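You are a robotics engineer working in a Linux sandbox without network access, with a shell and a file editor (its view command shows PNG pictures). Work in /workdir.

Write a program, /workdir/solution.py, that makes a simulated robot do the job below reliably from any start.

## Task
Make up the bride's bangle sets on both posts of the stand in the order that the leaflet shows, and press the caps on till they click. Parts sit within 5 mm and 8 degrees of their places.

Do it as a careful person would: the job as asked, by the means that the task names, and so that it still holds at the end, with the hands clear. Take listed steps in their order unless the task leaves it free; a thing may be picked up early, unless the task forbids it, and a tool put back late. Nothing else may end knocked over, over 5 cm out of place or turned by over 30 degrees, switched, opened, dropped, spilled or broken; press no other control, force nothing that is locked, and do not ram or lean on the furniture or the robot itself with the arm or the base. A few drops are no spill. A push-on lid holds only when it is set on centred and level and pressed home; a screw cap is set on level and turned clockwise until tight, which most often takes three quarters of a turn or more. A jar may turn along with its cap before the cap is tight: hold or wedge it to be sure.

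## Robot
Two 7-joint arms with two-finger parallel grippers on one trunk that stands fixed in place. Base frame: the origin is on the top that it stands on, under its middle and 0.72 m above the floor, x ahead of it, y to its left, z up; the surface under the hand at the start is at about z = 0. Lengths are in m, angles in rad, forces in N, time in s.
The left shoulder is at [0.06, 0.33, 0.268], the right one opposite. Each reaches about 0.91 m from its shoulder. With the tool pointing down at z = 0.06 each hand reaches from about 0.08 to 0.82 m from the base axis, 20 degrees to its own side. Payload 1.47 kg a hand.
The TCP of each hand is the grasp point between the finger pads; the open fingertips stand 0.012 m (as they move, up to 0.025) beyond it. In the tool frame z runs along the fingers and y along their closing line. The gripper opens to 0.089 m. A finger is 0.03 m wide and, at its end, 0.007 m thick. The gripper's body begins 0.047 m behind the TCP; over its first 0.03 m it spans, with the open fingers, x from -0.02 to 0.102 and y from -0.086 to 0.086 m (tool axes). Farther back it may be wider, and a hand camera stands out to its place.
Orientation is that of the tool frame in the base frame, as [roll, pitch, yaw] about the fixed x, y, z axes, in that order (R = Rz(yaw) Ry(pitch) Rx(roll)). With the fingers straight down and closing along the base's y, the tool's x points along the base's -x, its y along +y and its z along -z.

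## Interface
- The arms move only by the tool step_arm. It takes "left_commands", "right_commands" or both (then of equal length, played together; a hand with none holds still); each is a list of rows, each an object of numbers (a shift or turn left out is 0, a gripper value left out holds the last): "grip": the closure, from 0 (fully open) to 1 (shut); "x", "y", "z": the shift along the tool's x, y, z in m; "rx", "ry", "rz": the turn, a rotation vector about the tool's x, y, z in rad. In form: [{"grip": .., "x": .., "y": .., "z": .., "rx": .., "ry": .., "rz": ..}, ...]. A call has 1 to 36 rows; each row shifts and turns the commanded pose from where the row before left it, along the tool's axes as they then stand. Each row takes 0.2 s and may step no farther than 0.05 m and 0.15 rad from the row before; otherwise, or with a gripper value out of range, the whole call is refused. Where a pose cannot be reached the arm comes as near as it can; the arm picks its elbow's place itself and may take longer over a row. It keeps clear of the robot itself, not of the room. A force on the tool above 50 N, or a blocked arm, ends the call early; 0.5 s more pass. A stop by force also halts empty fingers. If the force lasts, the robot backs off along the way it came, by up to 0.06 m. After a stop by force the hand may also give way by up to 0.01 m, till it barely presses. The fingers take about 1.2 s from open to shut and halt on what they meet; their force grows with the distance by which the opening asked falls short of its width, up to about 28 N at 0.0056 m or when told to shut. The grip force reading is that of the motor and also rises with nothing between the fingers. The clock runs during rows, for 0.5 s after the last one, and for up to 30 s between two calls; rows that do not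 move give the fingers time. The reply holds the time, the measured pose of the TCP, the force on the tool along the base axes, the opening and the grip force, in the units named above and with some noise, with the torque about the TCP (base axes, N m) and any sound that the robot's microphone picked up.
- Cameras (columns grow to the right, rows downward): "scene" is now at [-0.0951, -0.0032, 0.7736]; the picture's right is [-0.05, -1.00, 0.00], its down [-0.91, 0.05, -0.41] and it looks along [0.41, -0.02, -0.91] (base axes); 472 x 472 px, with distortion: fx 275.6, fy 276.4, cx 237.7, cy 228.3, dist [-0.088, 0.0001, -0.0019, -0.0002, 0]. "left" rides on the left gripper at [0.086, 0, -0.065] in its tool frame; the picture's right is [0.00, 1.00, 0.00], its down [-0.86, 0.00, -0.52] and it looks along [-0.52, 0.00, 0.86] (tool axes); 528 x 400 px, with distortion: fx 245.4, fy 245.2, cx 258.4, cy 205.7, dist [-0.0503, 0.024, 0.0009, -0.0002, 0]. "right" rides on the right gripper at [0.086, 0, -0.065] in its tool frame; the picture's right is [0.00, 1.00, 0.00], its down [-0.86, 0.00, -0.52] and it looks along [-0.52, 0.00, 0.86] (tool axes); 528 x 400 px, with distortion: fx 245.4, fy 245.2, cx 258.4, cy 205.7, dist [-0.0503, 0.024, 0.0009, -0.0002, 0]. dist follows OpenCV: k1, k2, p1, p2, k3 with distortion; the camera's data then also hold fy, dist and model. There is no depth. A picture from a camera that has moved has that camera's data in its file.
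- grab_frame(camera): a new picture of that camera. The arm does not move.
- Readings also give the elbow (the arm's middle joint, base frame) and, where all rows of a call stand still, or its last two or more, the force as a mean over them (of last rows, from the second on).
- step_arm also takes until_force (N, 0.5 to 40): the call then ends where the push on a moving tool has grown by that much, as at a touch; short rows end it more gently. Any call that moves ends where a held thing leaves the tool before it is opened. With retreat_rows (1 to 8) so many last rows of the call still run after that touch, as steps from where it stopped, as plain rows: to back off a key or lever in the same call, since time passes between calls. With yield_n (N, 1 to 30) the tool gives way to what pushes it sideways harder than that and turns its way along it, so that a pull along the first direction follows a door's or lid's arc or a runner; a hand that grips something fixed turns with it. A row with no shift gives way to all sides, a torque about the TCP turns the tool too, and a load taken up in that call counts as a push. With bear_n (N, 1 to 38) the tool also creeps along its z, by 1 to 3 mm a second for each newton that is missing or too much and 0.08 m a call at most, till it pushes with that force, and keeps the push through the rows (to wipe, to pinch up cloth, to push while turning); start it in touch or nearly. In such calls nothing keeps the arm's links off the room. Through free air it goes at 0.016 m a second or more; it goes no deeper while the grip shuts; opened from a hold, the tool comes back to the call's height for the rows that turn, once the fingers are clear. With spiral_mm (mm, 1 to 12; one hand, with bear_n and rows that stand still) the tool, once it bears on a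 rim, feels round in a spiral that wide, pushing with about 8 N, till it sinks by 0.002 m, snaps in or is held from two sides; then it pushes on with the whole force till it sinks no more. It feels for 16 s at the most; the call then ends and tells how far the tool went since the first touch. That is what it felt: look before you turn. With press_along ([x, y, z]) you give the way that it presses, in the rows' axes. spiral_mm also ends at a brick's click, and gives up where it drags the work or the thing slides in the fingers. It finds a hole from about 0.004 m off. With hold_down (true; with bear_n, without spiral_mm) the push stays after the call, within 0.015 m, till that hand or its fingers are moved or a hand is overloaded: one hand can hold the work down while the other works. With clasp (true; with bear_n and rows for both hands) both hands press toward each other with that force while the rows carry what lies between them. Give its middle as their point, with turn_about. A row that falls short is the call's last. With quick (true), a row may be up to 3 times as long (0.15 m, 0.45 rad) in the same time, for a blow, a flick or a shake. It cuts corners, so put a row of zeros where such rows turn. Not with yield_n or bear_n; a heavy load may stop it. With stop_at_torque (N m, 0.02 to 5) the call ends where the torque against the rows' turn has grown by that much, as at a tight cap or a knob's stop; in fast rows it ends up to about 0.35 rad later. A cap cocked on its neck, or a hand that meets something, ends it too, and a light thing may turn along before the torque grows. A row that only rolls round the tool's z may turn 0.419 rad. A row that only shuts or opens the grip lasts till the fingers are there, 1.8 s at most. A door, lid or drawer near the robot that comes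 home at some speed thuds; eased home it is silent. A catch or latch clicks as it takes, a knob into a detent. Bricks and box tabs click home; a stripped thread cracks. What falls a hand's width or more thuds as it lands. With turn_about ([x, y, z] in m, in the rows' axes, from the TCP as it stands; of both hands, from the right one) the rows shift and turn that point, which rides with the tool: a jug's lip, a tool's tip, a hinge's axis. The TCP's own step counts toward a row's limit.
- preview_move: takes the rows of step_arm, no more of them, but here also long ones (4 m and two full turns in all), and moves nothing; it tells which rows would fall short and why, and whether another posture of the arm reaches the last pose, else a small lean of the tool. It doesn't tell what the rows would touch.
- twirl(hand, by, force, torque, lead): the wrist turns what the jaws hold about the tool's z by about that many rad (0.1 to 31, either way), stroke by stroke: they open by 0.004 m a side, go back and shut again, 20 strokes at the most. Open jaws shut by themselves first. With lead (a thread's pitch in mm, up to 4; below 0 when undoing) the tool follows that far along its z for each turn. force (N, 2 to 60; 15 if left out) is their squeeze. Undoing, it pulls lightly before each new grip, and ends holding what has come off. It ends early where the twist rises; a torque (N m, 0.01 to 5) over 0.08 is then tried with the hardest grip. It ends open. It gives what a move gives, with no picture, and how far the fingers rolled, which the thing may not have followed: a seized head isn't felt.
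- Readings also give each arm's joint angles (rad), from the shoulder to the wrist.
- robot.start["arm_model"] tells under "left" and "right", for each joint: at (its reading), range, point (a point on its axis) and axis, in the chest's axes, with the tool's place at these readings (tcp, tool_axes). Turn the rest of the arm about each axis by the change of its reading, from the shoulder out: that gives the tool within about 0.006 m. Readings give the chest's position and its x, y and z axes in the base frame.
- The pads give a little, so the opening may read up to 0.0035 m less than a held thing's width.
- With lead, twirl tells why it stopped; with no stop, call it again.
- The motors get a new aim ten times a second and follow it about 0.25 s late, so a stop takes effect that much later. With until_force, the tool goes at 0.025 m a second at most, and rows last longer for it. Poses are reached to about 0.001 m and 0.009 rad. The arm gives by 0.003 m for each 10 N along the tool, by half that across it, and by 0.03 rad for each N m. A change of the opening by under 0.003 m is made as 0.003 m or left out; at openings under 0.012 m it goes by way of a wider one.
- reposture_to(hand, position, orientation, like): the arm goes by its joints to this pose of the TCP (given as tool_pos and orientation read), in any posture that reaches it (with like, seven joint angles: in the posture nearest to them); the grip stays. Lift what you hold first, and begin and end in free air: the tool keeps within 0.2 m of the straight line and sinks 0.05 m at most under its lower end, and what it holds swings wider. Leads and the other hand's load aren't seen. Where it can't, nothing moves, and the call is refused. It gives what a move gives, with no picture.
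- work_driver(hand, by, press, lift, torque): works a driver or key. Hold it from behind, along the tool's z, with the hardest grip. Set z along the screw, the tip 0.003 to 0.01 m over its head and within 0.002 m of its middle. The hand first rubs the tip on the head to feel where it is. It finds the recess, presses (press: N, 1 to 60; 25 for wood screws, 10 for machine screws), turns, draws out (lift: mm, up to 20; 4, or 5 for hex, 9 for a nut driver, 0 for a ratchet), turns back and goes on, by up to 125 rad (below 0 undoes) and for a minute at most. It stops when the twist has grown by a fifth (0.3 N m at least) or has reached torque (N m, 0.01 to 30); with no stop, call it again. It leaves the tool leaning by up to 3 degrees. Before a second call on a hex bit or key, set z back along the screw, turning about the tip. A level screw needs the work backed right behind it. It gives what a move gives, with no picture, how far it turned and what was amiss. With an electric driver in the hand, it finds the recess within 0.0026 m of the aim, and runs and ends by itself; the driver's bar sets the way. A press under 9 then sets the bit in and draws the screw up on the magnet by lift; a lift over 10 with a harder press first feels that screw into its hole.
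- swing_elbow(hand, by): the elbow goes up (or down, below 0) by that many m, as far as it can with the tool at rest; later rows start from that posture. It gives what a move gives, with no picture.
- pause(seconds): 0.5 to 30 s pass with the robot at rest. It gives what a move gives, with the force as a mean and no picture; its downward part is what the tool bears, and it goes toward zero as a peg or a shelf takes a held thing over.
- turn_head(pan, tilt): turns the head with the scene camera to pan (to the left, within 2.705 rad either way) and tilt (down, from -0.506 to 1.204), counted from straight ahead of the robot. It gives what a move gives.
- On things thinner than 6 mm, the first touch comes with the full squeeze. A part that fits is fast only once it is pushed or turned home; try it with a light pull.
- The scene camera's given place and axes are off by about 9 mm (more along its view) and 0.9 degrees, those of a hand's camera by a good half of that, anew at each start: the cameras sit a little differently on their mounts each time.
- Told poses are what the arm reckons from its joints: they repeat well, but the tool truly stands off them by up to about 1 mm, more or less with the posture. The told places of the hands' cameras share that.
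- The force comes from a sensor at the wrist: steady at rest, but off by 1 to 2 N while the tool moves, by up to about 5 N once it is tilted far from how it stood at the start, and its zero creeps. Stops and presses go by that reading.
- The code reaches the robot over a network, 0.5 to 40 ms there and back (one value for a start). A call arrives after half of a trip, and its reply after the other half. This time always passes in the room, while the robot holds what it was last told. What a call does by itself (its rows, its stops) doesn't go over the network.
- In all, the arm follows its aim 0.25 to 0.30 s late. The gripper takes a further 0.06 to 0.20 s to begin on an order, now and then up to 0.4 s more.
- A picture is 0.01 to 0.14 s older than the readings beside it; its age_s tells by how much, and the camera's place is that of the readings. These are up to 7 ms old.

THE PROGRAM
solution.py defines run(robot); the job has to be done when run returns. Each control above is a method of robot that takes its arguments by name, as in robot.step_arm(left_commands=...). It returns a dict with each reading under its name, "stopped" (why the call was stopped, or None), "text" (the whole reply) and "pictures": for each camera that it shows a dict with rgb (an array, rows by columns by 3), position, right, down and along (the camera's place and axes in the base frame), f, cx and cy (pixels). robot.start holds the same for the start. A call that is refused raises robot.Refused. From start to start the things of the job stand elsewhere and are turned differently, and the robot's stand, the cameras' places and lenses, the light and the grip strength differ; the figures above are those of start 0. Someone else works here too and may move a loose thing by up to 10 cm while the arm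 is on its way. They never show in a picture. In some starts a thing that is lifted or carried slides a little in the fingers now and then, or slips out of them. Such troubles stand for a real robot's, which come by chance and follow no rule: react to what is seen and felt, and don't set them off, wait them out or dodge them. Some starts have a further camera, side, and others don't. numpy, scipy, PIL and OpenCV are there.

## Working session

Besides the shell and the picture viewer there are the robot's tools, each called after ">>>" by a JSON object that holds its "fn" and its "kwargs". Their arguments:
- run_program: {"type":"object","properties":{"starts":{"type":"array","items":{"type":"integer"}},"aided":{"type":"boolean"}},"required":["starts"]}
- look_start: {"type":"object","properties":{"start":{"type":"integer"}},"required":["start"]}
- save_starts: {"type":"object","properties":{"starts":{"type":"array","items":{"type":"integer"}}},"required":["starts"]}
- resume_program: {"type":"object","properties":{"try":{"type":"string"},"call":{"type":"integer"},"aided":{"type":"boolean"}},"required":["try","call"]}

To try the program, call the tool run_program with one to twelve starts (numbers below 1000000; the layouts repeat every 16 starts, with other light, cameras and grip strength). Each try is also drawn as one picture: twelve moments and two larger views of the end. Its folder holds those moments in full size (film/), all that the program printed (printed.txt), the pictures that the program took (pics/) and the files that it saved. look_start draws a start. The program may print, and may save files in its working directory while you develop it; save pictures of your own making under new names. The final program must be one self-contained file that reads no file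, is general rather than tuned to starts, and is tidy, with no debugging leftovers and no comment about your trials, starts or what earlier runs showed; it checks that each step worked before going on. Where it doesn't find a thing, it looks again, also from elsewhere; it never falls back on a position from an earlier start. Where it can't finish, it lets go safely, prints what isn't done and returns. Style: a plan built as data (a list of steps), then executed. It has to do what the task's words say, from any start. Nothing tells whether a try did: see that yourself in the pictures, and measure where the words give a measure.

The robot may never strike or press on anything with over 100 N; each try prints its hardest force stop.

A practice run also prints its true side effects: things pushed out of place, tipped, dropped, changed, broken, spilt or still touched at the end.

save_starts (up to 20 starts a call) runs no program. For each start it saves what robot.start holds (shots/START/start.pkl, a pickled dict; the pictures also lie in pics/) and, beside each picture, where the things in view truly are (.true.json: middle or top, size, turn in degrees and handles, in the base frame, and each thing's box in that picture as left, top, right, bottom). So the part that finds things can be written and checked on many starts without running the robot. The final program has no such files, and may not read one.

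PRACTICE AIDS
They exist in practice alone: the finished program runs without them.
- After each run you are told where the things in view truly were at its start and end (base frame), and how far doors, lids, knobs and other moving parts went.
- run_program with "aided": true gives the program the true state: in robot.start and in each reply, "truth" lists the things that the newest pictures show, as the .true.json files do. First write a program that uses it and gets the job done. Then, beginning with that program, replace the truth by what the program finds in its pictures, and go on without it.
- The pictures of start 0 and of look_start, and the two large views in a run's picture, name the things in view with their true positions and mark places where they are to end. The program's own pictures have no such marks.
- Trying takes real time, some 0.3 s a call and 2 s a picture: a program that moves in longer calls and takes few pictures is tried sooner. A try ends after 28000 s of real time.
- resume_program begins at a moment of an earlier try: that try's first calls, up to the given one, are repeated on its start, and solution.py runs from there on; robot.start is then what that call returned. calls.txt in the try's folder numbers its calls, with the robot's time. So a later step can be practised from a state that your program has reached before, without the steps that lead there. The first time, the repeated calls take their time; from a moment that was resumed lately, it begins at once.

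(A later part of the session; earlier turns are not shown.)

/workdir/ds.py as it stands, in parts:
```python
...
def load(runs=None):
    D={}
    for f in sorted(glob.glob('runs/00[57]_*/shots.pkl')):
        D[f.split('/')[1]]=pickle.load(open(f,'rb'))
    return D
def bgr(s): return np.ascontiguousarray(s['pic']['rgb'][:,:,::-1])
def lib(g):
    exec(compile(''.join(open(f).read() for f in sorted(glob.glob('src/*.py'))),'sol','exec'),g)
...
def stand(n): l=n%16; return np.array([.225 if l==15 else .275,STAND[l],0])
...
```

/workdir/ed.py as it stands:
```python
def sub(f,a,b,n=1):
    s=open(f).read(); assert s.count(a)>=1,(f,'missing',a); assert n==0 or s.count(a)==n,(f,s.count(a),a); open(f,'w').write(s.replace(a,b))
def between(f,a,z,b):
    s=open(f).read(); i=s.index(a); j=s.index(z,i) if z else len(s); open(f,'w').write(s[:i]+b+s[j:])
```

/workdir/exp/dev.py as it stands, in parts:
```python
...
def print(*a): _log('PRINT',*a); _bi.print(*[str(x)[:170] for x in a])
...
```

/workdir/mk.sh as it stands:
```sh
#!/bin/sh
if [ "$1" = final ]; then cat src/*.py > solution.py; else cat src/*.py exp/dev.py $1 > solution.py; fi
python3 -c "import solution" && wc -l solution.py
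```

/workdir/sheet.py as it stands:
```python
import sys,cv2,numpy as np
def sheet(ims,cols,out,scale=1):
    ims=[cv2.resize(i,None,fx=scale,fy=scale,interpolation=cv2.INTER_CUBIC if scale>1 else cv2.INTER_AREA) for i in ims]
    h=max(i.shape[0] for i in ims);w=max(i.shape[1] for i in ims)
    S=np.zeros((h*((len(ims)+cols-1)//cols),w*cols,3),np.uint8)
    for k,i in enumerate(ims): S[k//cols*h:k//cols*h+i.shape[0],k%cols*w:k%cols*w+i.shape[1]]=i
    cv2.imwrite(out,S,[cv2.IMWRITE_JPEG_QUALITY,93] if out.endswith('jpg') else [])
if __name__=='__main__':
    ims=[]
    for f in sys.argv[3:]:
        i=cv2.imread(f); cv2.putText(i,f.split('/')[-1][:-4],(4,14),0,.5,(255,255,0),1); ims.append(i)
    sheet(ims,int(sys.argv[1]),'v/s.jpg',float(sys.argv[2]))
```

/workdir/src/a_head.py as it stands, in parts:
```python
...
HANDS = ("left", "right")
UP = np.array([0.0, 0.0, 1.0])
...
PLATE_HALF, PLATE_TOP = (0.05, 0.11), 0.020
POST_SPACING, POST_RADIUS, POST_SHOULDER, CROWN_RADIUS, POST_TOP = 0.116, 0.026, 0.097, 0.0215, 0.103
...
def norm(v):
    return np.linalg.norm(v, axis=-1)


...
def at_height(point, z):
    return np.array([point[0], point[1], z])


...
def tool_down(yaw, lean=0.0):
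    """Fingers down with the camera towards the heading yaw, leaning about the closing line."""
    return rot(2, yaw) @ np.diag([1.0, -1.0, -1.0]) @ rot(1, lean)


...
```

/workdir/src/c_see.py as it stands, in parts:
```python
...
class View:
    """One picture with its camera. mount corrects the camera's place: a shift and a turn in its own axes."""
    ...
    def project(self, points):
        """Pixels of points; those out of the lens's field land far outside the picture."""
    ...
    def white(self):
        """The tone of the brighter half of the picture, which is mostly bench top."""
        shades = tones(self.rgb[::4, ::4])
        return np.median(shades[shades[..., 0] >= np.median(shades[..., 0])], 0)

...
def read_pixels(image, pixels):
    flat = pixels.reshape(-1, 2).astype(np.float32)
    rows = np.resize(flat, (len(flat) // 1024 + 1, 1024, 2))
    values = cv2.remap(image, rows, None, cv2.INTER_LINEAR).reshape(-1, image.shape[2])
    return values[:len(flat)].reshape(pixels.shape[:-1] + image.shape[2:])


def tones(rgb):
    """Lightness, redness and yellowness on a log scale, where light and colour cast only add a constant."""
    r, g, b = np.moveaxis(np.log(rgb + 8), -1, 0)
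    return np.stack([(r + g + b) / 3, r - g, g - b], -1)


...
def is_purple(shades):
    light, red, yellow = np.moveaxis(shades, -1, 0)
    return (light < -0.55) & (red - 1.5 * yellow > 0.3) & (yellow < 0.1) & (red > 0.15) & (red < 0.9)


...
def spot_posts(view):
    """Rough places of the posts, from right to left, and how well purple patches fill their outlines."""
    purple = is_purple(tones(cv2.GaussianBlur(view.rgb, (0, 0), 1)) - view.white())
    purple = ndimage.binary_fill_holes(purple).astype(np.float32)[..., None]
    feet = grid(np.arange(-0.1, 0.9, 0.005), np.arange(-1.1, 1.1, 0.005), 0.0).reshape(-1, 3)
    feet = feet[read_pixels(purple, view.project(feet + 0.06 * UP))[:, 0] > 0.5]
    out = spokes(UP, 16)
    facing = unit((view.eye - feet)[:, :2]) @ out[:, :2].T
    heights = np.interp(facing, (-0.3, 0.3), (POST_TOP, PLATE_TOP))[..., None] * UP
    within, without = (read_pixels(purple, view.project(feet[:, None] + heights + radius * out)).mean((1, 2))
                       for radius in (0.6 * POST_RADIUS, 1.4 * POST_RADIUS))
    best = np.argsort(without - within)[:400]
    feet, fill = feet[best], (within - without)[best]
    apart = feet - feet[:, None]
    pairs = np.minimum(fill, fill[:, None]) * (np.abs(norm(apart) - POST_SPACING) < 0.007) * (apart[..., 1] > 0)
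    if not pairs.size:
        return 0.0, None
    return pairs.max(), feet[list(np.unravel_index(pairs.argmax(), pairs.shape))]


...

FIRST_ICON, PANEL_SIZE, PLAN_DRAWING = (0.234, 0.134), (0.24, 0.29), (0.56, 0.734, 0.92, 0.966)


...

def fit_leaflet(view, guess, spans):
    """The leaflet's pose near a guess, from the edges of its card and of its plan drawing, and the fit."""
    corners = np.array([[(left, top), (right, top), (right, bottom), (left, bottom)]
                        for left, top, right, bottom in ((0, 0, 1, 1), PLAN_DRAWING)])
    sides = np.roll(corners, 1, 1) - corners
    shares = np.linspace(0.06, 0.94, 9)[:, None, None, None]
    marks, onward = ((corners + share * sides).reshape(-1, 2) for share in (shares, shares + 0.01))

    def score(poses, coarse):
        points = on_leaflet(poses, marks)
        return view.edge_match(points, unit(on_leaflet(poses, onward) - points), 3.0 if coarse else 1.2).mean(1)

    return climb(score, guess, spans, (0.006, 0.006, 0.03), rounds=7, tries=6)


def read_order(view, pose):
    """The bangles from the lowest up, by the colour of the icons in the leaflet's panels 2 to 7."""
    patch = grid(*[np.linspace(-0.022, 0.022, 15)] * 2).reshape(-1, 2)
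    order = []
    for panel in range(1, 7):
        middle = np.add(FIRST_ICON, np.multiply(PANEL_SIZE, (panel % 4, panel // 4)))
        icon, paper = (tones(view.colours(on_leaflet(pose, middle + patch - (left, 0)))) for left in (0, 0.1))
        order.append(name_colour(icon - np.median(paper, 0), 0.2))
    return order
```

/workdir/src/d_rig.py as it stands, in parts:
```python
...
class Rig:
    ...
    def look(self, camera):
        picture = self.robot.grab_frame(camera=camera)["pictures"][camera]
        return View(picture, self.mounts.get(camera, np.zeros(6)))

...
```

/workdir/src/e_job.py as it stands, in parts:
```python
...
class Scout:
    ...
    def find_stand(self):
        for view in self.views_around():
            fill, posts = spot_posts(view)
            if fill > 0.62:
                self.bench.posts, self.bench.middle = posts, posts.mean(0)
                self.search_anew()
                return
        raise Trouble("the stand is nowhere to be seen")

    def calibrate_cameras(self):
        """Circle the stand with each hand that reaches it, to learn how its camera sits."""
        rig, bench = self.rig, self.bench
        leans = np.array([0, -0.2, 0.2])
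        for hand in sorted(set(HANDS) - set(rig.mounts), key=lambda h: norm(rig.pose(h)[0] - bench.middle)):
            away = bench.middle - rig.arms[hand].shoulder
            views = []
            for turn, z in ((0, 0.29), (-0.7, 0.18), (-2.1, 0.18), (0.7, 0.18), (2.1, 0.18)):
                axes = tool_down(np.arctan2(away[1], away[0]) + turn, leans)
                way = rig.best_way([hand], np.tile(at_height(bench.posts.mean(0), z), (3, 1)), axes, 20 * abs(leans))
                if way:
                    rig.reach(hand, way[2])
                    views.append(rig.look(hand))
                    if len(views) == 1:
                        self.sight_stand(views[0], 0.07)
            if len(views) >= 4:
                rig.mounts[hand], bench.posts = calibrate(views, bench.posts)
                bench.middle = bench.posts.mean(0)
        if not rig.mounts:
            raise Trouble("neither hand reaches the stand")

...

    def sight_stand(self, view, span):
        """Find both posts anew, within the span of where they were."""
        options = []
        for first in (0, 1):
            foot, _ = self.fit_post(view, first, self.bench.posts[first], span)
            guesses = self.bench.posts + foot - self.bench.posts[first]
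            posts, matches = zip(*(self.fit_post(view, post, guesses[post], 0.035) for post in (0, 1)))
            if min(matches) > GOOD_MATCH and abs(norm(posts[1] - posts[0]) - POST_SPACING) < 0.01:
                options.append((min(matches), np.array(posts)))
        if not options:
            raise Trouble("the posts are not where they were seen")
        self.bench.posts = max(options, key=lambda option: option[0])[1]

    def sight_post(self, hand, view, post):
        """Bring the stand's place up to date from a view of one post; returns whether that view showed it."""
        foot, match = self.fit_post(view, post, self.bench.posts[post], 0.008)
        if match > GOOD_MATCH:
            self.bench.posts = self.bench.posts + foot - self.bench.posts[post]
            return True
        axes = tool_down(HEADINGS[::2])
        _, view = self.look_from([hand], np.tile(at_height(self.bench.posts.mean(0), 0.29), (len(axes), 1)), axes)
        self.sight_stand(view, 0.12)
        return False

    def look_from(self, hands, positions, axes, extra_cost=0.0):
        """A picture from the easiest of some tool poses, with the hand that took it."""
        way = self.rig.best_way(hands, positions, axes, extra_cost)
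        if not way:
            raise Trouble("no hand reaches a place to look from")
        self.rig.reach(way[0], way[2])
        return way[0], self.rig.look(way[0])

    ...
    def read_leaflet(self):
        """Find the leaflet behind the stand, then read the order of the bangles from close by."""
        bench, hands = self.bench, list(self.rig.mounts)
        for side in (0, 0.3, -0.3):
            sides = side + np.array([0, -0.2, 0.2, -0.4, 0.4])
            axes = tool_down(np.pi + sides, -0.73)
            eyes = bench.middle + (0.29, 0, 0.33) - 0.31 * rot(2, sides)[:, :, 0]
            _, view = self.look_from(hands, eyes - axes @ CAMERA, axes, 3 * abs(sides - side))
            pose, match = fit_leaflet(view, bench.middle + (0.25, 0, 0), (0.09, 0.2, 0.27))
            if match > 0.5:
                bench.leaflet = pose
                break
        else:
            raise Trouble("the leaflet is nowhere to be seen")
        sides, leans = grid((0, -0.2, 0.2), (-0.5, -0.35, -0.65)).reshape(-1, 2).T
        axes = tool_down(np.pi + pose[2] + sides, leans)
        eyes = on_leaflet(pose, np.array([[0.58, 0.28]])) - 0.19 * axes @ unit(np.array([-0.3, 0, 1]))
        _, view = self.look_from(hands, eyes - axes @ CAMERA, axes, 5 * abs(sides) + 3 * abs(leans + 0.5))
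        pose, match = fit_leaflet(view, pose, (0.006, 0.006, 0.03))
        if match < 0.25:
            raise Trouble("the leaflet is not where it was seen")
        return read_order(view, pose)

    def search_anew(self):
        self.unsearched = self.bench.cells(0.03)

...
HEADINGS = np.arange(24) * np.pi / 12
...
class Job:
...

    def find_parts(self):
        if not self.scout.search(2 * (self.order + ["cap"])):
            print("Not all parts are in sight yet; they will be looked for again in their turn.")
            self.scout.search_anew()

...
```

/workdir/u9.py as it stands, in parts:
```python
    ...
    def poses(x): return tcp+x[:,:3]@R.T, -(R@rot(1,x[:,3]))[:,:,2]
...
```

>>> {"fn": "run_program", "kwargs": {"starts": [4,15,46,9], "aided": true}}

```text
start 4: the program ran to its end; ended at 62 s after 53 calls; force stops 0; side effects: none; picture: runs/010_start4/film.png
truly, at the start (base frame, m): kara bangle middle [0.376, 0.196, 0.008], turned -178.0 degrees; kara bangle middle [0.252, -0.367, 0.008], turned -88.0 degrees; lac bangle middle [0.285, -0.506, 0.006], turned 90.0 degrees; lac bangle middle [0.442, -0.169, 0.006], turned 0.0 degrees; lac bangle middle [0.563, -0.35, 0.006], turned 5.0 degrees; lac bangle middle [0.216, 0.132, 0.006], turned 56.0 degrees; pearl bangle middle [0.157, -0.487, 0.006], turned 155.0 degrees; pearl bangle middle [0.412, 0.025, 0.006], turned -2.0 degrees; lac bangle middle [0.411, -0.323, 0.006], turned -43.0 degrees; lac bangle middle [0.344, 0.326, 0.006], turned -38.0 degrees; kara bangle middle [0.083, 0.147, 0.008], turned 27.0 degrees; kara bangle middle [0.088, -0.138, 0.008], turned -21.0 degrees; post cap middle [0.443, 0.114, 0.013], turned 84.0 degrees; post cap middle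 [0.418, -0.443, 0.013], turned 174.0 degrees; leaflet middle [0.616, -0.05, 0.133], turned -91.0 degrees; bridal bangle stand middle [0.275, -0.115, 0.057], turned -90.0 degrees
truly, at the end (base frame, m): kara bangle middle [0.376, 0.196, 0.008], turned -178.0 degrees; kara bangle middle [0.252, -0.367, 0.008], turned -88.0 degrees; lac bangle middle [0.285, -0.506, 0.006], turned 90.0 degrees; lac bangle middle [0.442, -0.169, 0.006], turned 0.0 degrees; lac bangle middle [0.563, -0.35, 0.006], turned 5.0 degrees; lac bangle middle [0.216, 0.132, 0.006], turned 56.0 degrees; pearl bangle middle [0.157, -0.487, 0.006], turned 155.0 degrees; pearl bangle middle [0.412, 0.025, 0.006], turned -2.0 degrees; lac bangle middle [0.411, -0.323, 0.006], turned -43.0 degrees; lac bangle middle [0.344, 0.326, 0.006], turned -38.0 degrees; kara bangle middle [0.083, 0.147, 0.008], turned 27.0 degrees; kara bangle middle [0.088, -0.138, 0.008], turned -21.0 degrees; post cap middle [0.443, 0.114, 0.013], turned 84.0 degrees; post cap middle [0.418, -0.443, 0.013], turned 174.0 degrees; leaflet middle [0.616, -0.05, 0.133], turned -91.0 degrees; candle middle [0.385, 0.445, 0.039], turned 180.0 degrees
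read the leaflet: the leaflet is not where it was seen
read the leaflet: the leaflet is not where it was seen
read the leaflet: the leaflet is not where it was seen
Not done: read the leaflet; find the parts; press a cap onto the right post; press a cap onto the left post

start 15: the program ran to its end; ended at 38 s after 35 calls; force stops 0; side effects: none; picture: runs/010_start15/film.png
truly, at the start (base frame, m): kara bangle middle [0.281, -0.28, 0.008], turned 143.0 degrees; kara bangle middle [0.232, -0.756, 0.008], turned -108.0 degrees; lac bangle middle [0.388, -0.552, 0.006], turned -172.0 degrees; lac bangle middle [0.319, -0.159, 0.006], turned -141.0 degrees; lac bangle middle [0.373, -0.441, 0.006], turned -67.0 degrees; lac bangle middle [0.055, -0.105, 0.006], turned 135.0 degrees; pearl bangle middle [0.352, -0.674, 0.006], turned 160.0 degrees; pearl bangle middle [0.219, -0.136, 0.006], turned -87.0 degrees; lac bangle middle [0.122, -0.828, 0.006], turned -92.0 degrees; lac bangle middle [0.232, 0.005, 0.006], turned -74.0 degrees; kara bangle middle [0.04, -0.441, 0.008], turned 80.0 degrees; kara bangle middle [0.417, -0.844, 0.008], turned -161.0 degrees; post cap middle [0.067, -0.214, 0.013], turned 116.0 degrees; post cap middle [0.1, -0.612, 0.013], turned -8.0 degrees; candle middle [0.395, 0.095, 0.039], turned 180.0 degrees; candle middle [0.335, 0.095, 0.039], turned 180.0 degrees
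truly, at the end (base frame, m): kara bangle middle [0.281, -0.28, 0.008], turned 143.0 degrees; kara bangle middle [0.232, -0.756, 0.008], turned -108.0 degrees; lac bangle middle [0.319, -0.159, 0.006], turned -141.0 degrees; lac bangle middle [0.373, -0.441, 0.006], turned -67.0 degrees; lac bangle middle [0.055, -0.105, 0.006], turned 135.0 degrees; pearl bangle middle [0.219, -0.136, 0.006], turned -87.0 degrees; lac bangle middle [0.122, -0.828, 0.006], turned -92.0 degrees; lac bangle middle [0.232, 0.005, 0.006], turned -74.0 degrees; kara bangle middle [0.04, -0.441, 0.008], turned 80.0 degrees; post cap middle [0.067, -0.214, 0.013], turned 116.0 degrees; post cap middle [0.1, -0.612, 0.013], turned -8.0 degrees; leaflet middle [0.56, -0.399, 0.133], turned -95.0 degrees; candle middle [0.395, 0.095, 0.039], turned 180.0 degrees; candle middle [0.335, 0.095, 0.039], turned 180.0 degrees; candle middle [0.395, 0.155, 0.039], turned 180.0 degrees; candle middle [0.335, 0.155, 0.039], turned 180.0 degrees
read the leaflet: the leaflet is not where it was seen
read the leaflet: the leaflet is not where it was seen
read the leaflet: the leaflet is not where it was seen
Not done: read the leaflet; find the parts; press a cap onto the right post; press a cap onto the left post

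start 46: the program ran to its end; ended at 64 s after 59 calls; force stops 0; side effects: none; picture: runs/010_start46/film.png
truly, at the start (base frame, m): kara bangle middle [0.094, 0.499, 0.008], turned -178.0 degrees; kara bangle middle [0.231, -0.283, 0.008], turned -28.0 degrees; lac bangle middle [0.471, -0.182, 0.006], turned -161.0 degrees; lac bangle middle [0.148, 0.203, 0.006], turned 111.0 degrees; lac bangle middle [0.425, -0.303, 0.006], turned 173.0 degrees; lac bangle middle [0.388, 0.364, 0.006], turned -175.0 degrees; pearl bangle middle [0.131, 0.114, 0.006], turned 179.0 degrees; pearl bangle middle [0.184, 0.345, 0.006], turned -170.0 degrees; lac bangle middle [0.418, -0.017, 0.006], turned 139.0 degrees; lac bangle middle [0.226, 0.44, 0.006], turned -94.0 degrees; kara bangle middle [0.402, 0.181, 0.008], turned -111.0 degrees; kara bangle middle [0.12, -0.105, 0.008], turned -84.0 degrees; post cap middle [0.1, 0.005, 0.013], turned -29.0 degrees; post cap middle [0.216, -0.144, 0.013], turned 62.0 degrees; leaflet middle [0.614, 0.1, 0.133], turned -85.0 degrees; candle middle [0.385, 0.645, 0.039], turned 180.0 degrees
truly, at the end (base frame, m): kara bangle middle [0.094, 0.499, 0.008], turned -178.0 degrees; kara bangle middle [0.231, -0.283, 0.008], turned -28.0 degrees; lac bangle middle [0.471, -0.182, 0.006], turned -161.0 degrees; lac bangle middle [0.148, 0.203, 0.006], turned 111.0 degrees; lac bangle middle [0.425, -0.303, 0.006], turned 173.0 degrees; lac bangle middle [0.388, 0.364, 0.006], turned -175.0 degrees; pearl bangle middle [0.131, 0.114, 0.006], turned 179.0 degrees; pearl bangle middle [0.184, 0.345, 0.006], turned -170.0 degrees; lac bangle middle [0.418, -0.017, 0.006], turned 139.0 degrees; lac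 bangle middle [0.226, 0.44, 0.006], turned -94.0 degrees; kara bangle middle [0.402, 0.181, 0.008], turned -111.0 degrees; kara bangle middle [0.12, -0.105, 0.008], turned -84.0 degrees; post cap middle [0.1, 0.005, 0.013], turned -29.0 degrees; post cap middle [0.216, -0.144, 0.013], turned 62.0 degrees; leaflet middle [0.614, 0.1, 0.133], turned -85.0 degrees; candle middle [0.385, 0.645, 0.039], turned 180.0 degrees
read the leaflet: the leaflet is not where it was seen
read the leaflet: the leaflet is not where it was seen
read the leaflet: the leaflet is not where it was seen
Not done: read the leaflet; find the parts; press a cap onto the right post; press a cap onto the left post

start 9: the program ran to its end; ended at 103 s after 99 calls; force stops 0; side effects: none; picture: runs/010_start9/film.png
truly, at the start (base frame, m): kara bangle middle [0.229, -0.317, 0.008], turned -50.0 degrees; kara bangle middle [0.171, -0.577, 0.008], turned 97.0 degrees; lac bangle middle [0.109, -0.846, 0.006], turned 32.0 degrees; lac bangle middle [0.34, -0.113, 0.006], turned 24.0 degrees; lac bangle middle [0.251, -0.677, 0.006], turned 168.0 degrees; lac bangle middle [0.106, -0.225, 0.006], turned 48.0 degrees; pearl bangle middle [0.06, -0.629, 0.006], turned 133.0 degrees; pearl bangle middle [0.355, -0.212, 0.006], turned 159.0 degrees; lac bangle middle [0.264, -0.956, 0.006], turned 166.0 degrees; lac bangle middle [0.141, -0.069, 0.006], turned 96.0 degrees; kara bangle middle [0.385, -0.402, 0.008], turned -80.0 degrees; kara bangle middle [0.41, -0.644, 0.008], turned -56.0 degrees; post cap middle [0.156, -0.457, 0.013], turned -42.0 degrees; post cap middle [0.342, -0.773, 0.013], turned 101.0 degrees; candle middle [0.385, 0.045, 0.039],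 turned -180.0 degrees; candle middle [0.445, 0.045, 0.039], turned -180.0 degrees
truly, at the end (base frame, m): kara bangle middle [0.229, -0.317, 0.008], turned -50.0 degrees; kara bangle middle [0.171, -0.577, 0.008], turned 97.0 degrees; lac bangle middle [0.109, -0.846, 0.006], turned 32.0 degrees; lac bangle middle [0.34, -0.113, 0.006], turned 24.0 degrees; lac bangle middle [0.251, -0.677, 0.006], turned 168.0 degrees; lac bangle middle [0.106, -0.225, 0.006], turned 48.0 degrees; pearl bangle middle [0.06, -0.629, 0.006], turned 133.0 degrees; pearl bangle middle [0.355, -0.212, 0.006], turned 159.0 degrees; lac bangle middle [0.264, -0.956, 0.006], turned 166.0 degrees; lac bangle middle [0.141, -0.069, 0.006], turned 96.0 degrees; kara bangle middle [0.385, -0.402, 0.008], turned -80.0 degrees; kara bangle middle [0.41, -0.644, 0.008], turned -56.0 degrees; post cap middle [0.156, -0.457, 0.013], turned -42.0 degrees; post cap middle [0.342, -0.773, 0.013], turned 101.0 degrees; candle middle [0.385, 0.045, 0.039], turned -180.0 degrees; candle middle [0.445, 0.045, 0.039], turned -180.0 degrees
find the stand: the stand is nowhere to be seen
find the stand: the stand is nowhere to be seen
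find the stand: the stand is nowhere to be seen
Not done: find the stand; calibrate the hand cameras; read the leaflet; find the parts; press a cap onto the right post; press a cap onto the left post
```

```bash
cd /workdir && cut -c1-200 runs/010_start46/log.txt | head -48; head -36 runs/010_start9/log.txt | grep spot; ls runs/010_start9/pics | head -20 | tr '\n' ' '; python3 sheet.py 3 1 $(ls runs/010_start4/pics/*.png | tail -1) $(ls runs/010_start15/pics/*.png | tail -1) $(ls runs/010_start46/pics/*.png | tail -1)  $(ls runs/010_start9/pics/*right.png | head -7 | tail -6)
```

```text
   0.0    1 look 0 left ['find_stand', 'views_around']
   0.0    1 spot_posts 0.087890625 [0.8325 0.035  0.    ]
   0.0    2 look 1 right ['find_stand', 'views_around']
   0.0    2 spot_posts 0.3106079 [0.8325 0.495  0.    ]
   0.0    2 look 2 scene ['find_stand', 'views_around']
   0.0    2 spot_posts 0.46331787 [0.1425 0.17   0.    ]
   1.0    3 look 3 right ['find_stand', 'views_around']
   1.0    3 spot_posts 0.24829102 [0.8275 0.5025 0.    ]
   2.9    5 look 4 right ['find_stand', 'views_around']
   2.9    5 spot_posts 0.13342285 [0.8325 0.02   0.    ]
   4.7    7 look 5 right ['find_stand', 'views_around']
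   4.7    7 spot_posts 0.7803955 [0.28   0.0825 0.    ]
   8.3    9 look 6 right ['execute', 'calibrate_cameras']
   8.3   10 fit_post 0 0.58 [0.275  0.0292] [-5.   4.2]
   8.3   10 fit_post 0 0.58 [0.275  0.0292] [0. 0.]
   8.3   10 fit_post 1 0.57 [0.2744 0.14  ] [-0.6 -4.2]
   8.3   10 fit_post 1 0.57 [0.2745 0.1401] [-5.5  0.1]
   8.3   10 fit_post 0 0.58 [0.275  0.0291] [0.6 4. ]
   8.3   10 fit_post 1 0.57 [0.2745 0.1401] [0. 0.]
  11.2   12 look 7 right ['execute', 'calibrate_cameras']
  14.3   15 look 8 right ['execute', 'calibrate_cameras']
  18.9   19 look 9 right ['execute', 'calibrate_cameras']
  21.9   21 look 10 right ['execute', 'calibrate_cameras']
  21.9   22 calibrate [  0.9254   2.3179 -10.0095   2.6319  -3.1329  -1.8053] [0.2749 0.0271 0.     0.2751 0.143  0.    ]
  29.8   28 look 11 left ['execute', 'calibrate_cameras']
  29.8   28 fit_post 0 0.63 [0.271  0.0247] [-4.  -2.4]
  29.8   28 fit_post 0 0.63 [0.271  0.0247] [0. 0.]
  29.8   28 fit_post 1 0.61 [0.2716 0.1395] [ 0.4 -1.2]
  29.8   28 fit_post 1 0.61 [0.2715 0.1394] [-3.6 -3.6]
  29.8   28 fit_post 0 0.63 [0.2709 0.0247] [-0.4  1.2]
  29.8   28 fit_post 1 0.61 [0.2715 0.1394] [0. 0.]
  32.5   31 look 12 left ['execute', 'calibrate_cameras']
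  35.5   33 look 13 left ['execute', 'calibrate_cameras']
  39.9   37 look 14 left ['execute', 'calibrate_cameras']
  42.9   39 look 15 left ['execute', 'calibrate_cameras']
  42.9   40 calibrate [ -3.7993  -4.138   -3.2042 -11.3883  -0.8259   0.6625] [0.2752 0.026  0.     0.2752 0.1419 0.    ]
  49.8   44 look 16 right ['read_leaflet', 'look_from']
  49.8   45 fit_leaflet [0.5222 0.095  0.0815] 0.7220360972272377
  52.4   47 look 17 right ['read_leaflet', 'look_from']
  52.4   47 fit_leaflet [0.5213 0.0966 0.0627] 0.15056159744960088
  52.4   47 PRINT read the leaflet: the leaflet is not where it was seen
  54.7   49 look 18 right ['read_leaflet', 'look_from']
  54.7   49 fit_leaflet [0.5225 0.0949 0.0835] 0.7213815401779327
  57.4   52 look 19 right ['read_leaflet', 'look_from']
  57.4   52 fit_leaflet [0.5215 0.0974 0.061 ] 0.1491591016001434
  57.4   52 PRINT read the leaflet: the leaflet is not where it was seen
  59.7   54 look 20 right ['read_leaflet', 'look_from']
  59.7   54 fit_leaflet [0.5228 0.0946 0.0835] 0.7216500863604192
   0.0    1 spot_posts -0.0 [ 0.335 -0.13   0.   ]
   0.0    1 spot_posts 0.4296875 [ 0.27 -0.52  0.  ]
   0.0    2 spot_posts -0.0 [0.16 0.3  0.  ]
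   5.4    6 spot_posts 0.0 [ 0.225 -0.925  0.   ]
   7.2    8 spot_posts -0.0 [ 0.12  -0.805  0.   ]
   9.1    9 spot_posts 0.5625 [ 0.2725 -0.52    0.    ]
  11.0   11 spot_posts 0.6060791 [ 0.2725 -0.5225  0.    ]
  12.8   13 spot_posts 0.47698975 [ 0.275 -0.51   0.   ]
  14.7   14 spot_posts 0.25 [ 0.2775 -0.58    0.    ]
  15.7   16 spot_posts -0.0 [ 0.335 -0.125  0.   ]
  17.6   18 spot_posts 0.0 [0.29 0.52 0.  ]
  19.4   19 spot_posts -0.0 [0.295 0.525 0.   ]
  21.3   21 spot_posts -0.0 [ 0.335 -0.105  0.   ]
  23.1   23 spot_posts 0.37451172 [ 0.28   -0.5675  0.    ]
  25.0   25 spot_posts 0.375 [ 0.275 -0.53   0.   ]
  26.1   26 spot_posts -0.0 [0.155 0.31  0.   ]
  27.8   28 spot_posts -0.0 [0.265 0.58  0.   ]
  29.4   29 spot_posts -0.0 [ 0.33 -0.13  0.  ]
000_left.json 000_left.png 000_right.json 000_right.png 000_scene.json 000_scene.png 000_side.json 000_side.png 001_left.json 001_left.png 002_right.json 002_right.png 003_scene.json 003_scene.png 006_right.json 006_right.png 008_right.json 008_right.png 010_right.json 010_right.png 
```

View /workdir/v/s.jpg

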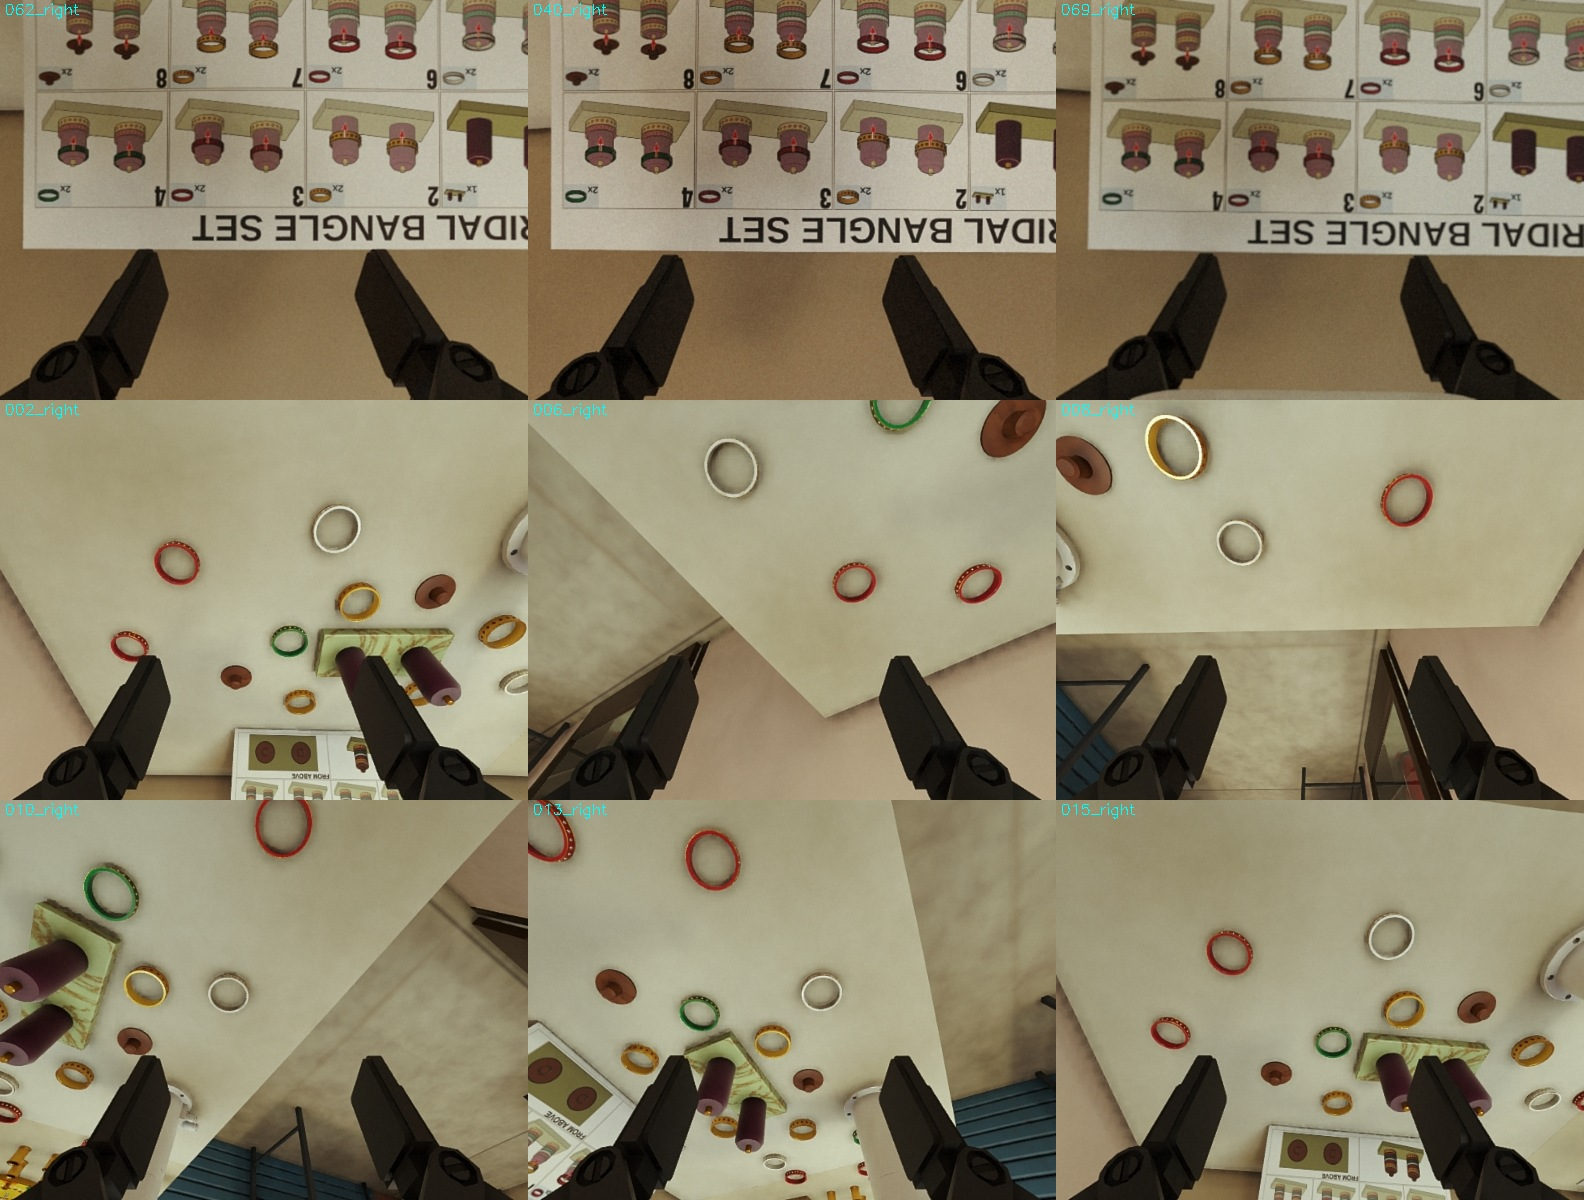

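```bash
cd /workdir && cat >> ds.py <<'E'
def load2(run):
    S=pickle.load(open(f'runs/{run}/shots.pkl','rb')); F=[f for f in sorted(glob.glob(f'runs/{run}/pics/*.png'),key=lambda f:int(f.split('/')[-1].split('_')[0])) if not f.split('/')[-1].startswith('000')]
    assert len(F)==len(S),(len(F),len(S))
    for s,f in zip(S,F): s['pic']['rgb']=cv2.imread(f)[:,:,::-1]; s['file']=f
    return S
E
python3 - <<'E'
from ed import *
f='src/c_see.py'
sub(f,'''FIRST_ICON, PANEL_SIZE, PLAN_DRAWING = (0.234, 0.134), (0.24, 0.29), (0.56, 0.734, 0.92, 0.966)
''','''# Places on the card, from 0 to 1; boxes are (left, top, right, bottom).
FIRST_ICON, PANEL_SIZE = (0.234, 0.134), (0.24, 0.29)
CARD_AND_PLAN = ((0, 0, 1, 1), (0.56, 0.734, 0.92, 0.966))
UPPER_PANELS = ((0.26, 0.10, 0.50, 0.39), (0.50, 0.10, 0.74, 0.39), (0.74, 0.10, 0.98, 0.39))
''')
sub(f,'''def fit_leaflet(view, guess, spans):
    """The leaflet's pose near a guess, from the edges of its card and of its plan drawing, and the fit."""''','''def fit_leaflet(view, guess, spans, boxes):
    """The leaflet's pose near a guess, from the edges of some boxes on it, and how well they fit."""''')
sub(f,'in ((0, 0, 1, 1), PLAN_DRAWING)])','in boxes])')
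sub(f,'(light < -0.55) & (red - 1.5 * yellow > 0.3) & (yellow < 0.1) & (red > 0.15) & (red < 0.9)','(light < -0.3) & (red - 1.5 * yellow > 0.28) & (yellow < 0.1) & (red > 0.13) & (red < 0.9)')
f='src/e_job.py'
sub(f,'(0.09, 0.2, 0.27))','(0.09, 0.2, 0.27), CARD_AND_PLAN)')
sub(f,'(0.006, 0.006, 0.03))','(0, 0, 0), UPPER_PANELS)')
E
cat > u12.py <<'E'
from ds import *
lib(globals())
nc=name_colour
def name_colour(sh,pl):
    c=sh[:,1:]; return nc(sh,pl)+str(np.median(c[norm(c)>=np.quantile(norm(c),.6)],0))
for r in('010_start4','010_start15','010_start46'):
    s=load2(r)[-1];V=View(s['pic'],s['mount']);p,m=fit_leaflet(V,s['leaflet'],(0,0,0),UPPER_PANELS);print((p-s['leaflet'])*1e3,m,*read_order(V,p));print('   ',*read_order(V,s['leaflet']))
ims=[]
for s in load2('010_start9')[5:8]+load2('010_start46')[1:4]:
    V=View(s['pic']);print(spot_posts(V)[0]);im=bgr(s).copy();im[is_purple(tones(cv2.GaussianBlur(V.rgb,(0,0),1))-V.white())]=(255,0,0);ims.append(im[:400,:528])
sheet(ims,3,'v/s.jpg')
R=[]
for f in glob.glob('shots/*/start.pkl'):
    n=int(f.split('/')[1]);d=pickle.load(open(f,'rb'))
    for c in('left','right','scene'):
        s,r=spot_posts(View(d['pictures'][c]))
        if s>.3:R.append((round(float(s),2),int(norm(r.mean(0)-stand(n))*1e3),c[0]+str(n)))
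print(sorted(r for r in R if r[1]>25),sorted(r[0] for r in R if r[1]<=25))
E
python3 u12.py
```

```text
[-3.32 -1.88 -1.4 ] 0.4468719720576545 gold[0.29 0.5 ] red[0.41 0.02] green[-0.18  0.18] pearl[0.04 0.08] red[0.44 0.03] gold[0.34 0.47]
    gold[0.29 0.54] red[0.44 0.02] green[-0.16  0.15] pearl[0.04 0.07] red[0.45 0.02] gold[0.33 0.43]
[-2.16  0.3  -2.89] 0.5006848002162819 gold[0.33 0.46] red[ 0.43 -0.01] green[-0.21  0.17] pearl[0.04 0.08] red[0.49 0.  ] gold[0.35 0.42]
    gold[0.32 0.45] red[ 0.51 -0.01] green[-0.19  0.15] pearl[0.04 0.07] red[ 0.48 -0.  ] gold[0.35 0.43]
[-2.73  0.28 -9.65] 0.4636906644985744 gold[0.28 0.42] red[0.32 0.01] green[-0.15  0.08] pearl[0.04 0.06] red[0.33 0.  ] gold[0.32 0.38]
    gold[0.28 0.43] red[0.29 0.  ] green[-0.15  0.06] pearl[0.03 0.06] red[ 0.29 -0.  ] gold[0.28 0.34]
0.60546875
0.63623047
0.48461914
0.3106079
0.5036621
0.25134277
[(0.31, 580, 'l31'), (0.31, 596, 'l47'), (0.31, 697, 'r46'), (0.31, 746, 'r30'), (0.33, 509, 'r0'), (0.35, 28, 's42'), (0.35, 584, 'r74'), (0.36, 135, 's28'), (0.36, 581, 'l1'), (0.36, 625, 'r24'), (0.37, 207, 's74'), (0.38, 540, 'r18'), (0.38, 582, 'l4'), (0.38, 604, 'l13'), (0.41, 86, 's47'), (0.41, 596, 'r19'), (0.41, 639, 'r8'), (0.42, 587, 'r3'), (0.43, 585, 'r1'), (0.44, 608, 'r11'), (0.47, 72, 'l8'), (0.5, 155, 's46'), (0.55, 40, 's10'), (0.56, 59, 'l12'), (0.56, 62, 's30'), (0.69, 115, 'l6'), (0.79, 27, 's20'), (0.88, 30, 's18')] [0.4, 0.41, 0.46, 0.51, 0.55, 0.56, 0.63, 0.65, 0.67, 0.69, 0.7, 0.7, 0.7, 0.71, 0.71, 0.72, 0.72, 0.74, 0.75, 0.76, 0.77, 0.79, 0.79, 0.79, 0.8, 0.81, 0.82, 0.83, 0.84, 0.84, 0.85, 0.87, 0.87, 0.88, 0.88, 0.88, 0.88, 0.89, 0.89, 0.9, 0.9, 0.91, 0.92, 0.93, 0.94, 0.98, 0.98, 0.99, 1.0, 1.0, 1.0, 1.0, 1.0]
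```

View /workdir/v/s.jpg

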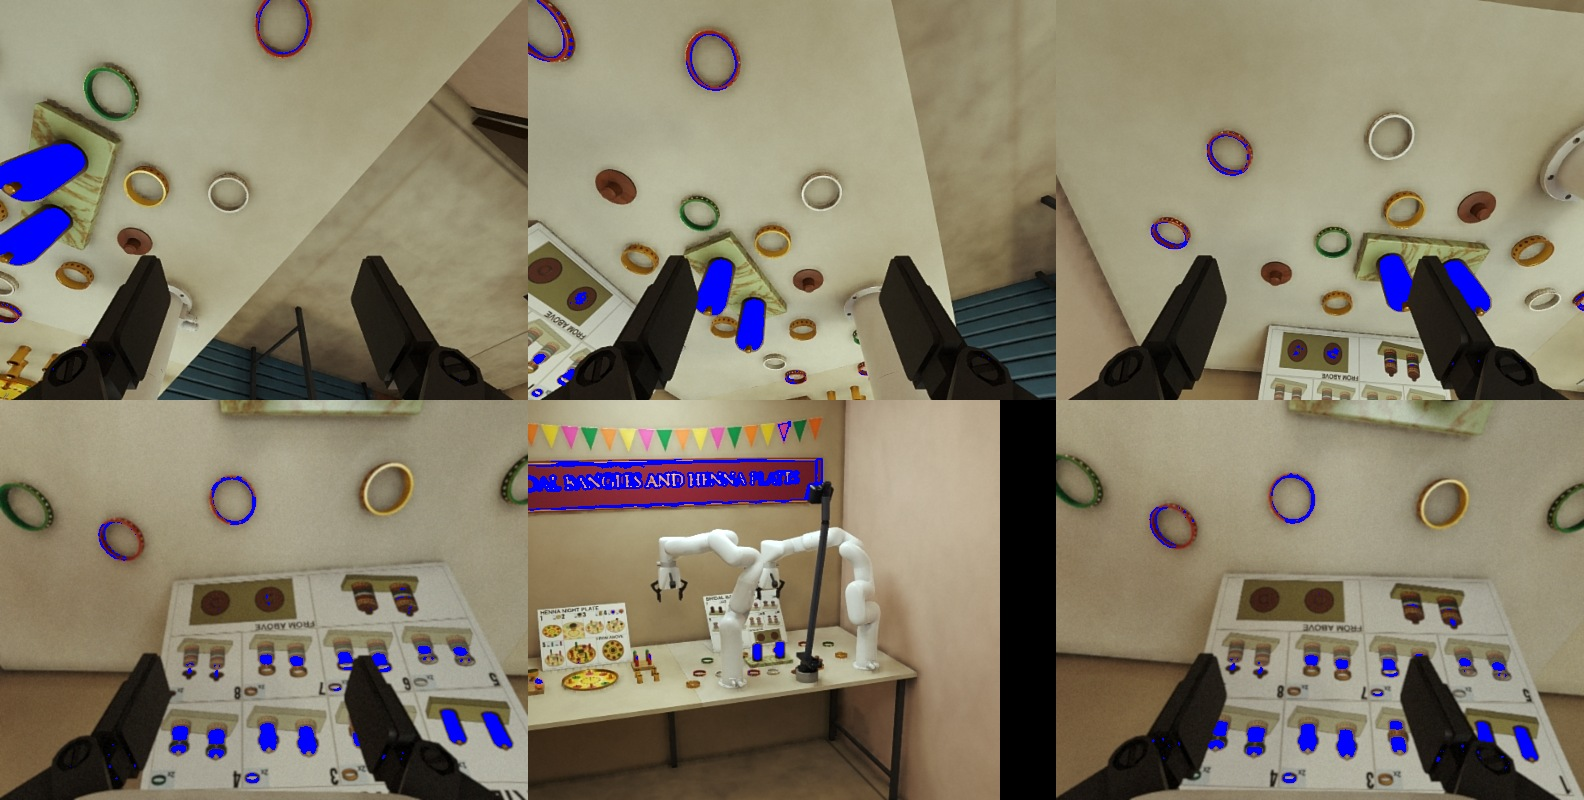

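```bash
cd /workdir && python3 - <<'E'
from ed import *
f='src/c_see.py'
sub(f,'ndimage.binary_fill_holes(purple)','ndimage.binary_fill_holes(ndimage.binary_opening(purple, iterations=2))')
sub(f,'np.arange(-0.1, 0.9, 0.005)','np.arange(-0.1, 0.65, 0.005)')
between(f,'    heights = np.interp(facing','    best = np.argsort','''    outline = POST_RADIUS * out - np.clip(facing / 0.3, -1, 1)[..., None] * (POST_TOP - PLATE_TOP) / 2 * UP
    within, without = (read_pixels(purple, view.project(feet[:, None] + middle + scale * outline)).mean((1, 2))
                       for scale in (0.7, 1.35))
''')
sub(f,'''    feet = feet[read_pixels(purple, view.project(feet + 0.06 * UP))''','''    middle = (PLATE_TOP + POST_TOP) / 2 * UP
    feet = feet[read_pixels(purple, view.project(feet + middle))''')
sub(f,'[:400]','[:1000]')
sub(f,'POST_SPACING) < 0.007)','POST_SPACING) < 0.009)')
sub(f,'np.median(paper, 0), 0.2))','np.median(paper, 0), 0.17))')
f='src/e_job.py'
sub(f,'''            if fill > 0.62:
                self.bench.posts, self.bench.middle = posts, posts.mean(0)
                self.search_anew()
                return
''','''            if fill > 0.7:
                self.bench.posts, self.bench.middle = posts, posts.mean(0)
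                try:
                    return self.look_down_on_stand(HANDS)
                except Trouble:
                    self.bench.middle = None
''')
sub(f,'''        axes = tool_down(HEADINGS[::2])
        _, view = self.look_from([hand], np.tile(at_height(self.bench.posts.mean(0), 0.29), (len(axes), 1)), axes)
        self.sight_stand(view, 0.12)
        return False
''','''        self.look_down_on_stand([hand])
        return False
''')
sub(f,'''    def sight_stand(self, view, span):
        """Find both posts anew, within the span of where they were."""
''','''    def look_down_on_stand(self, hands):
        """Find both posts anew, from high above where they were."""
        axes = tool_down(HEADINGS[::2])
        view = self.look_from(hands, np.tile(at_height(self.bench.posts.mean(0), 0.3), (len(axes), 1)), axes)
''')
sub(f,'self.bench.posts[first], span)','self.bench.posts[first], 0.11)')
sub(f,'''                    if len(views) == 1:
                        self.sight_stand(views[0], 0.07)
''','')
sub(f,'_, view = self.look_from','view = self.look_from',0)
sub(f,'return way[0], self.rig.look(way[0])','return self.rig.look(way[0])')
sub(f,'tool poses, with the hand that took it."""','tool poses."""')
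sub(f,'''    def find_parts(self):
''','''    def find_parts(self):
        self.scout.search_anew()
''')
E
python3 u12.py | tail -7; ./mk.sh
```

```text
0.9980469
0.98217773
0.67993164
-0.0
0.5308838
-0.0
[(0.42, 130, 's28'), (0.51, 210, 's74'), (0.53, 134, 's46'), (0.54, 70, 's47'), (0.69, 55, 's10'), (0.73, 26, 's14'), (0.8, 30, 's18'), (0.81, 80, 's30')] [0.31, 0.31, 0.41, 0.44, 0.5, 0.56, 0.59, 0.62, 0.62, 0.62, 0.65, 0.65, 0.67, 0.68, 0.68, 0.68, 0.71, 0.73, 0.73, 0.74, 0.74, 0.75, 0.75, 0.76, 0.76, 0.78, 0.79, 0.81, 0.81, 0.82, 0.82, 0.86, 0.86, 0.87, 0.88, 0.88, 0.92, 0.93, 0.93, 0.94, 0.94, 0.95, 0.95, 0.97, 0.97, 0.99, 1.0, 1.0, 1.0, 1.0, 1.0, 1.0, 1.0, 1.0, 1.0]
1469 solution.py
```

```bash
cd /workdir && python3 -c "
from ed import *
sub('src/e_job.py','fill > 0.7','fill > 0.6')"; ./mk.sh
```

```text
1469 solution.py
```

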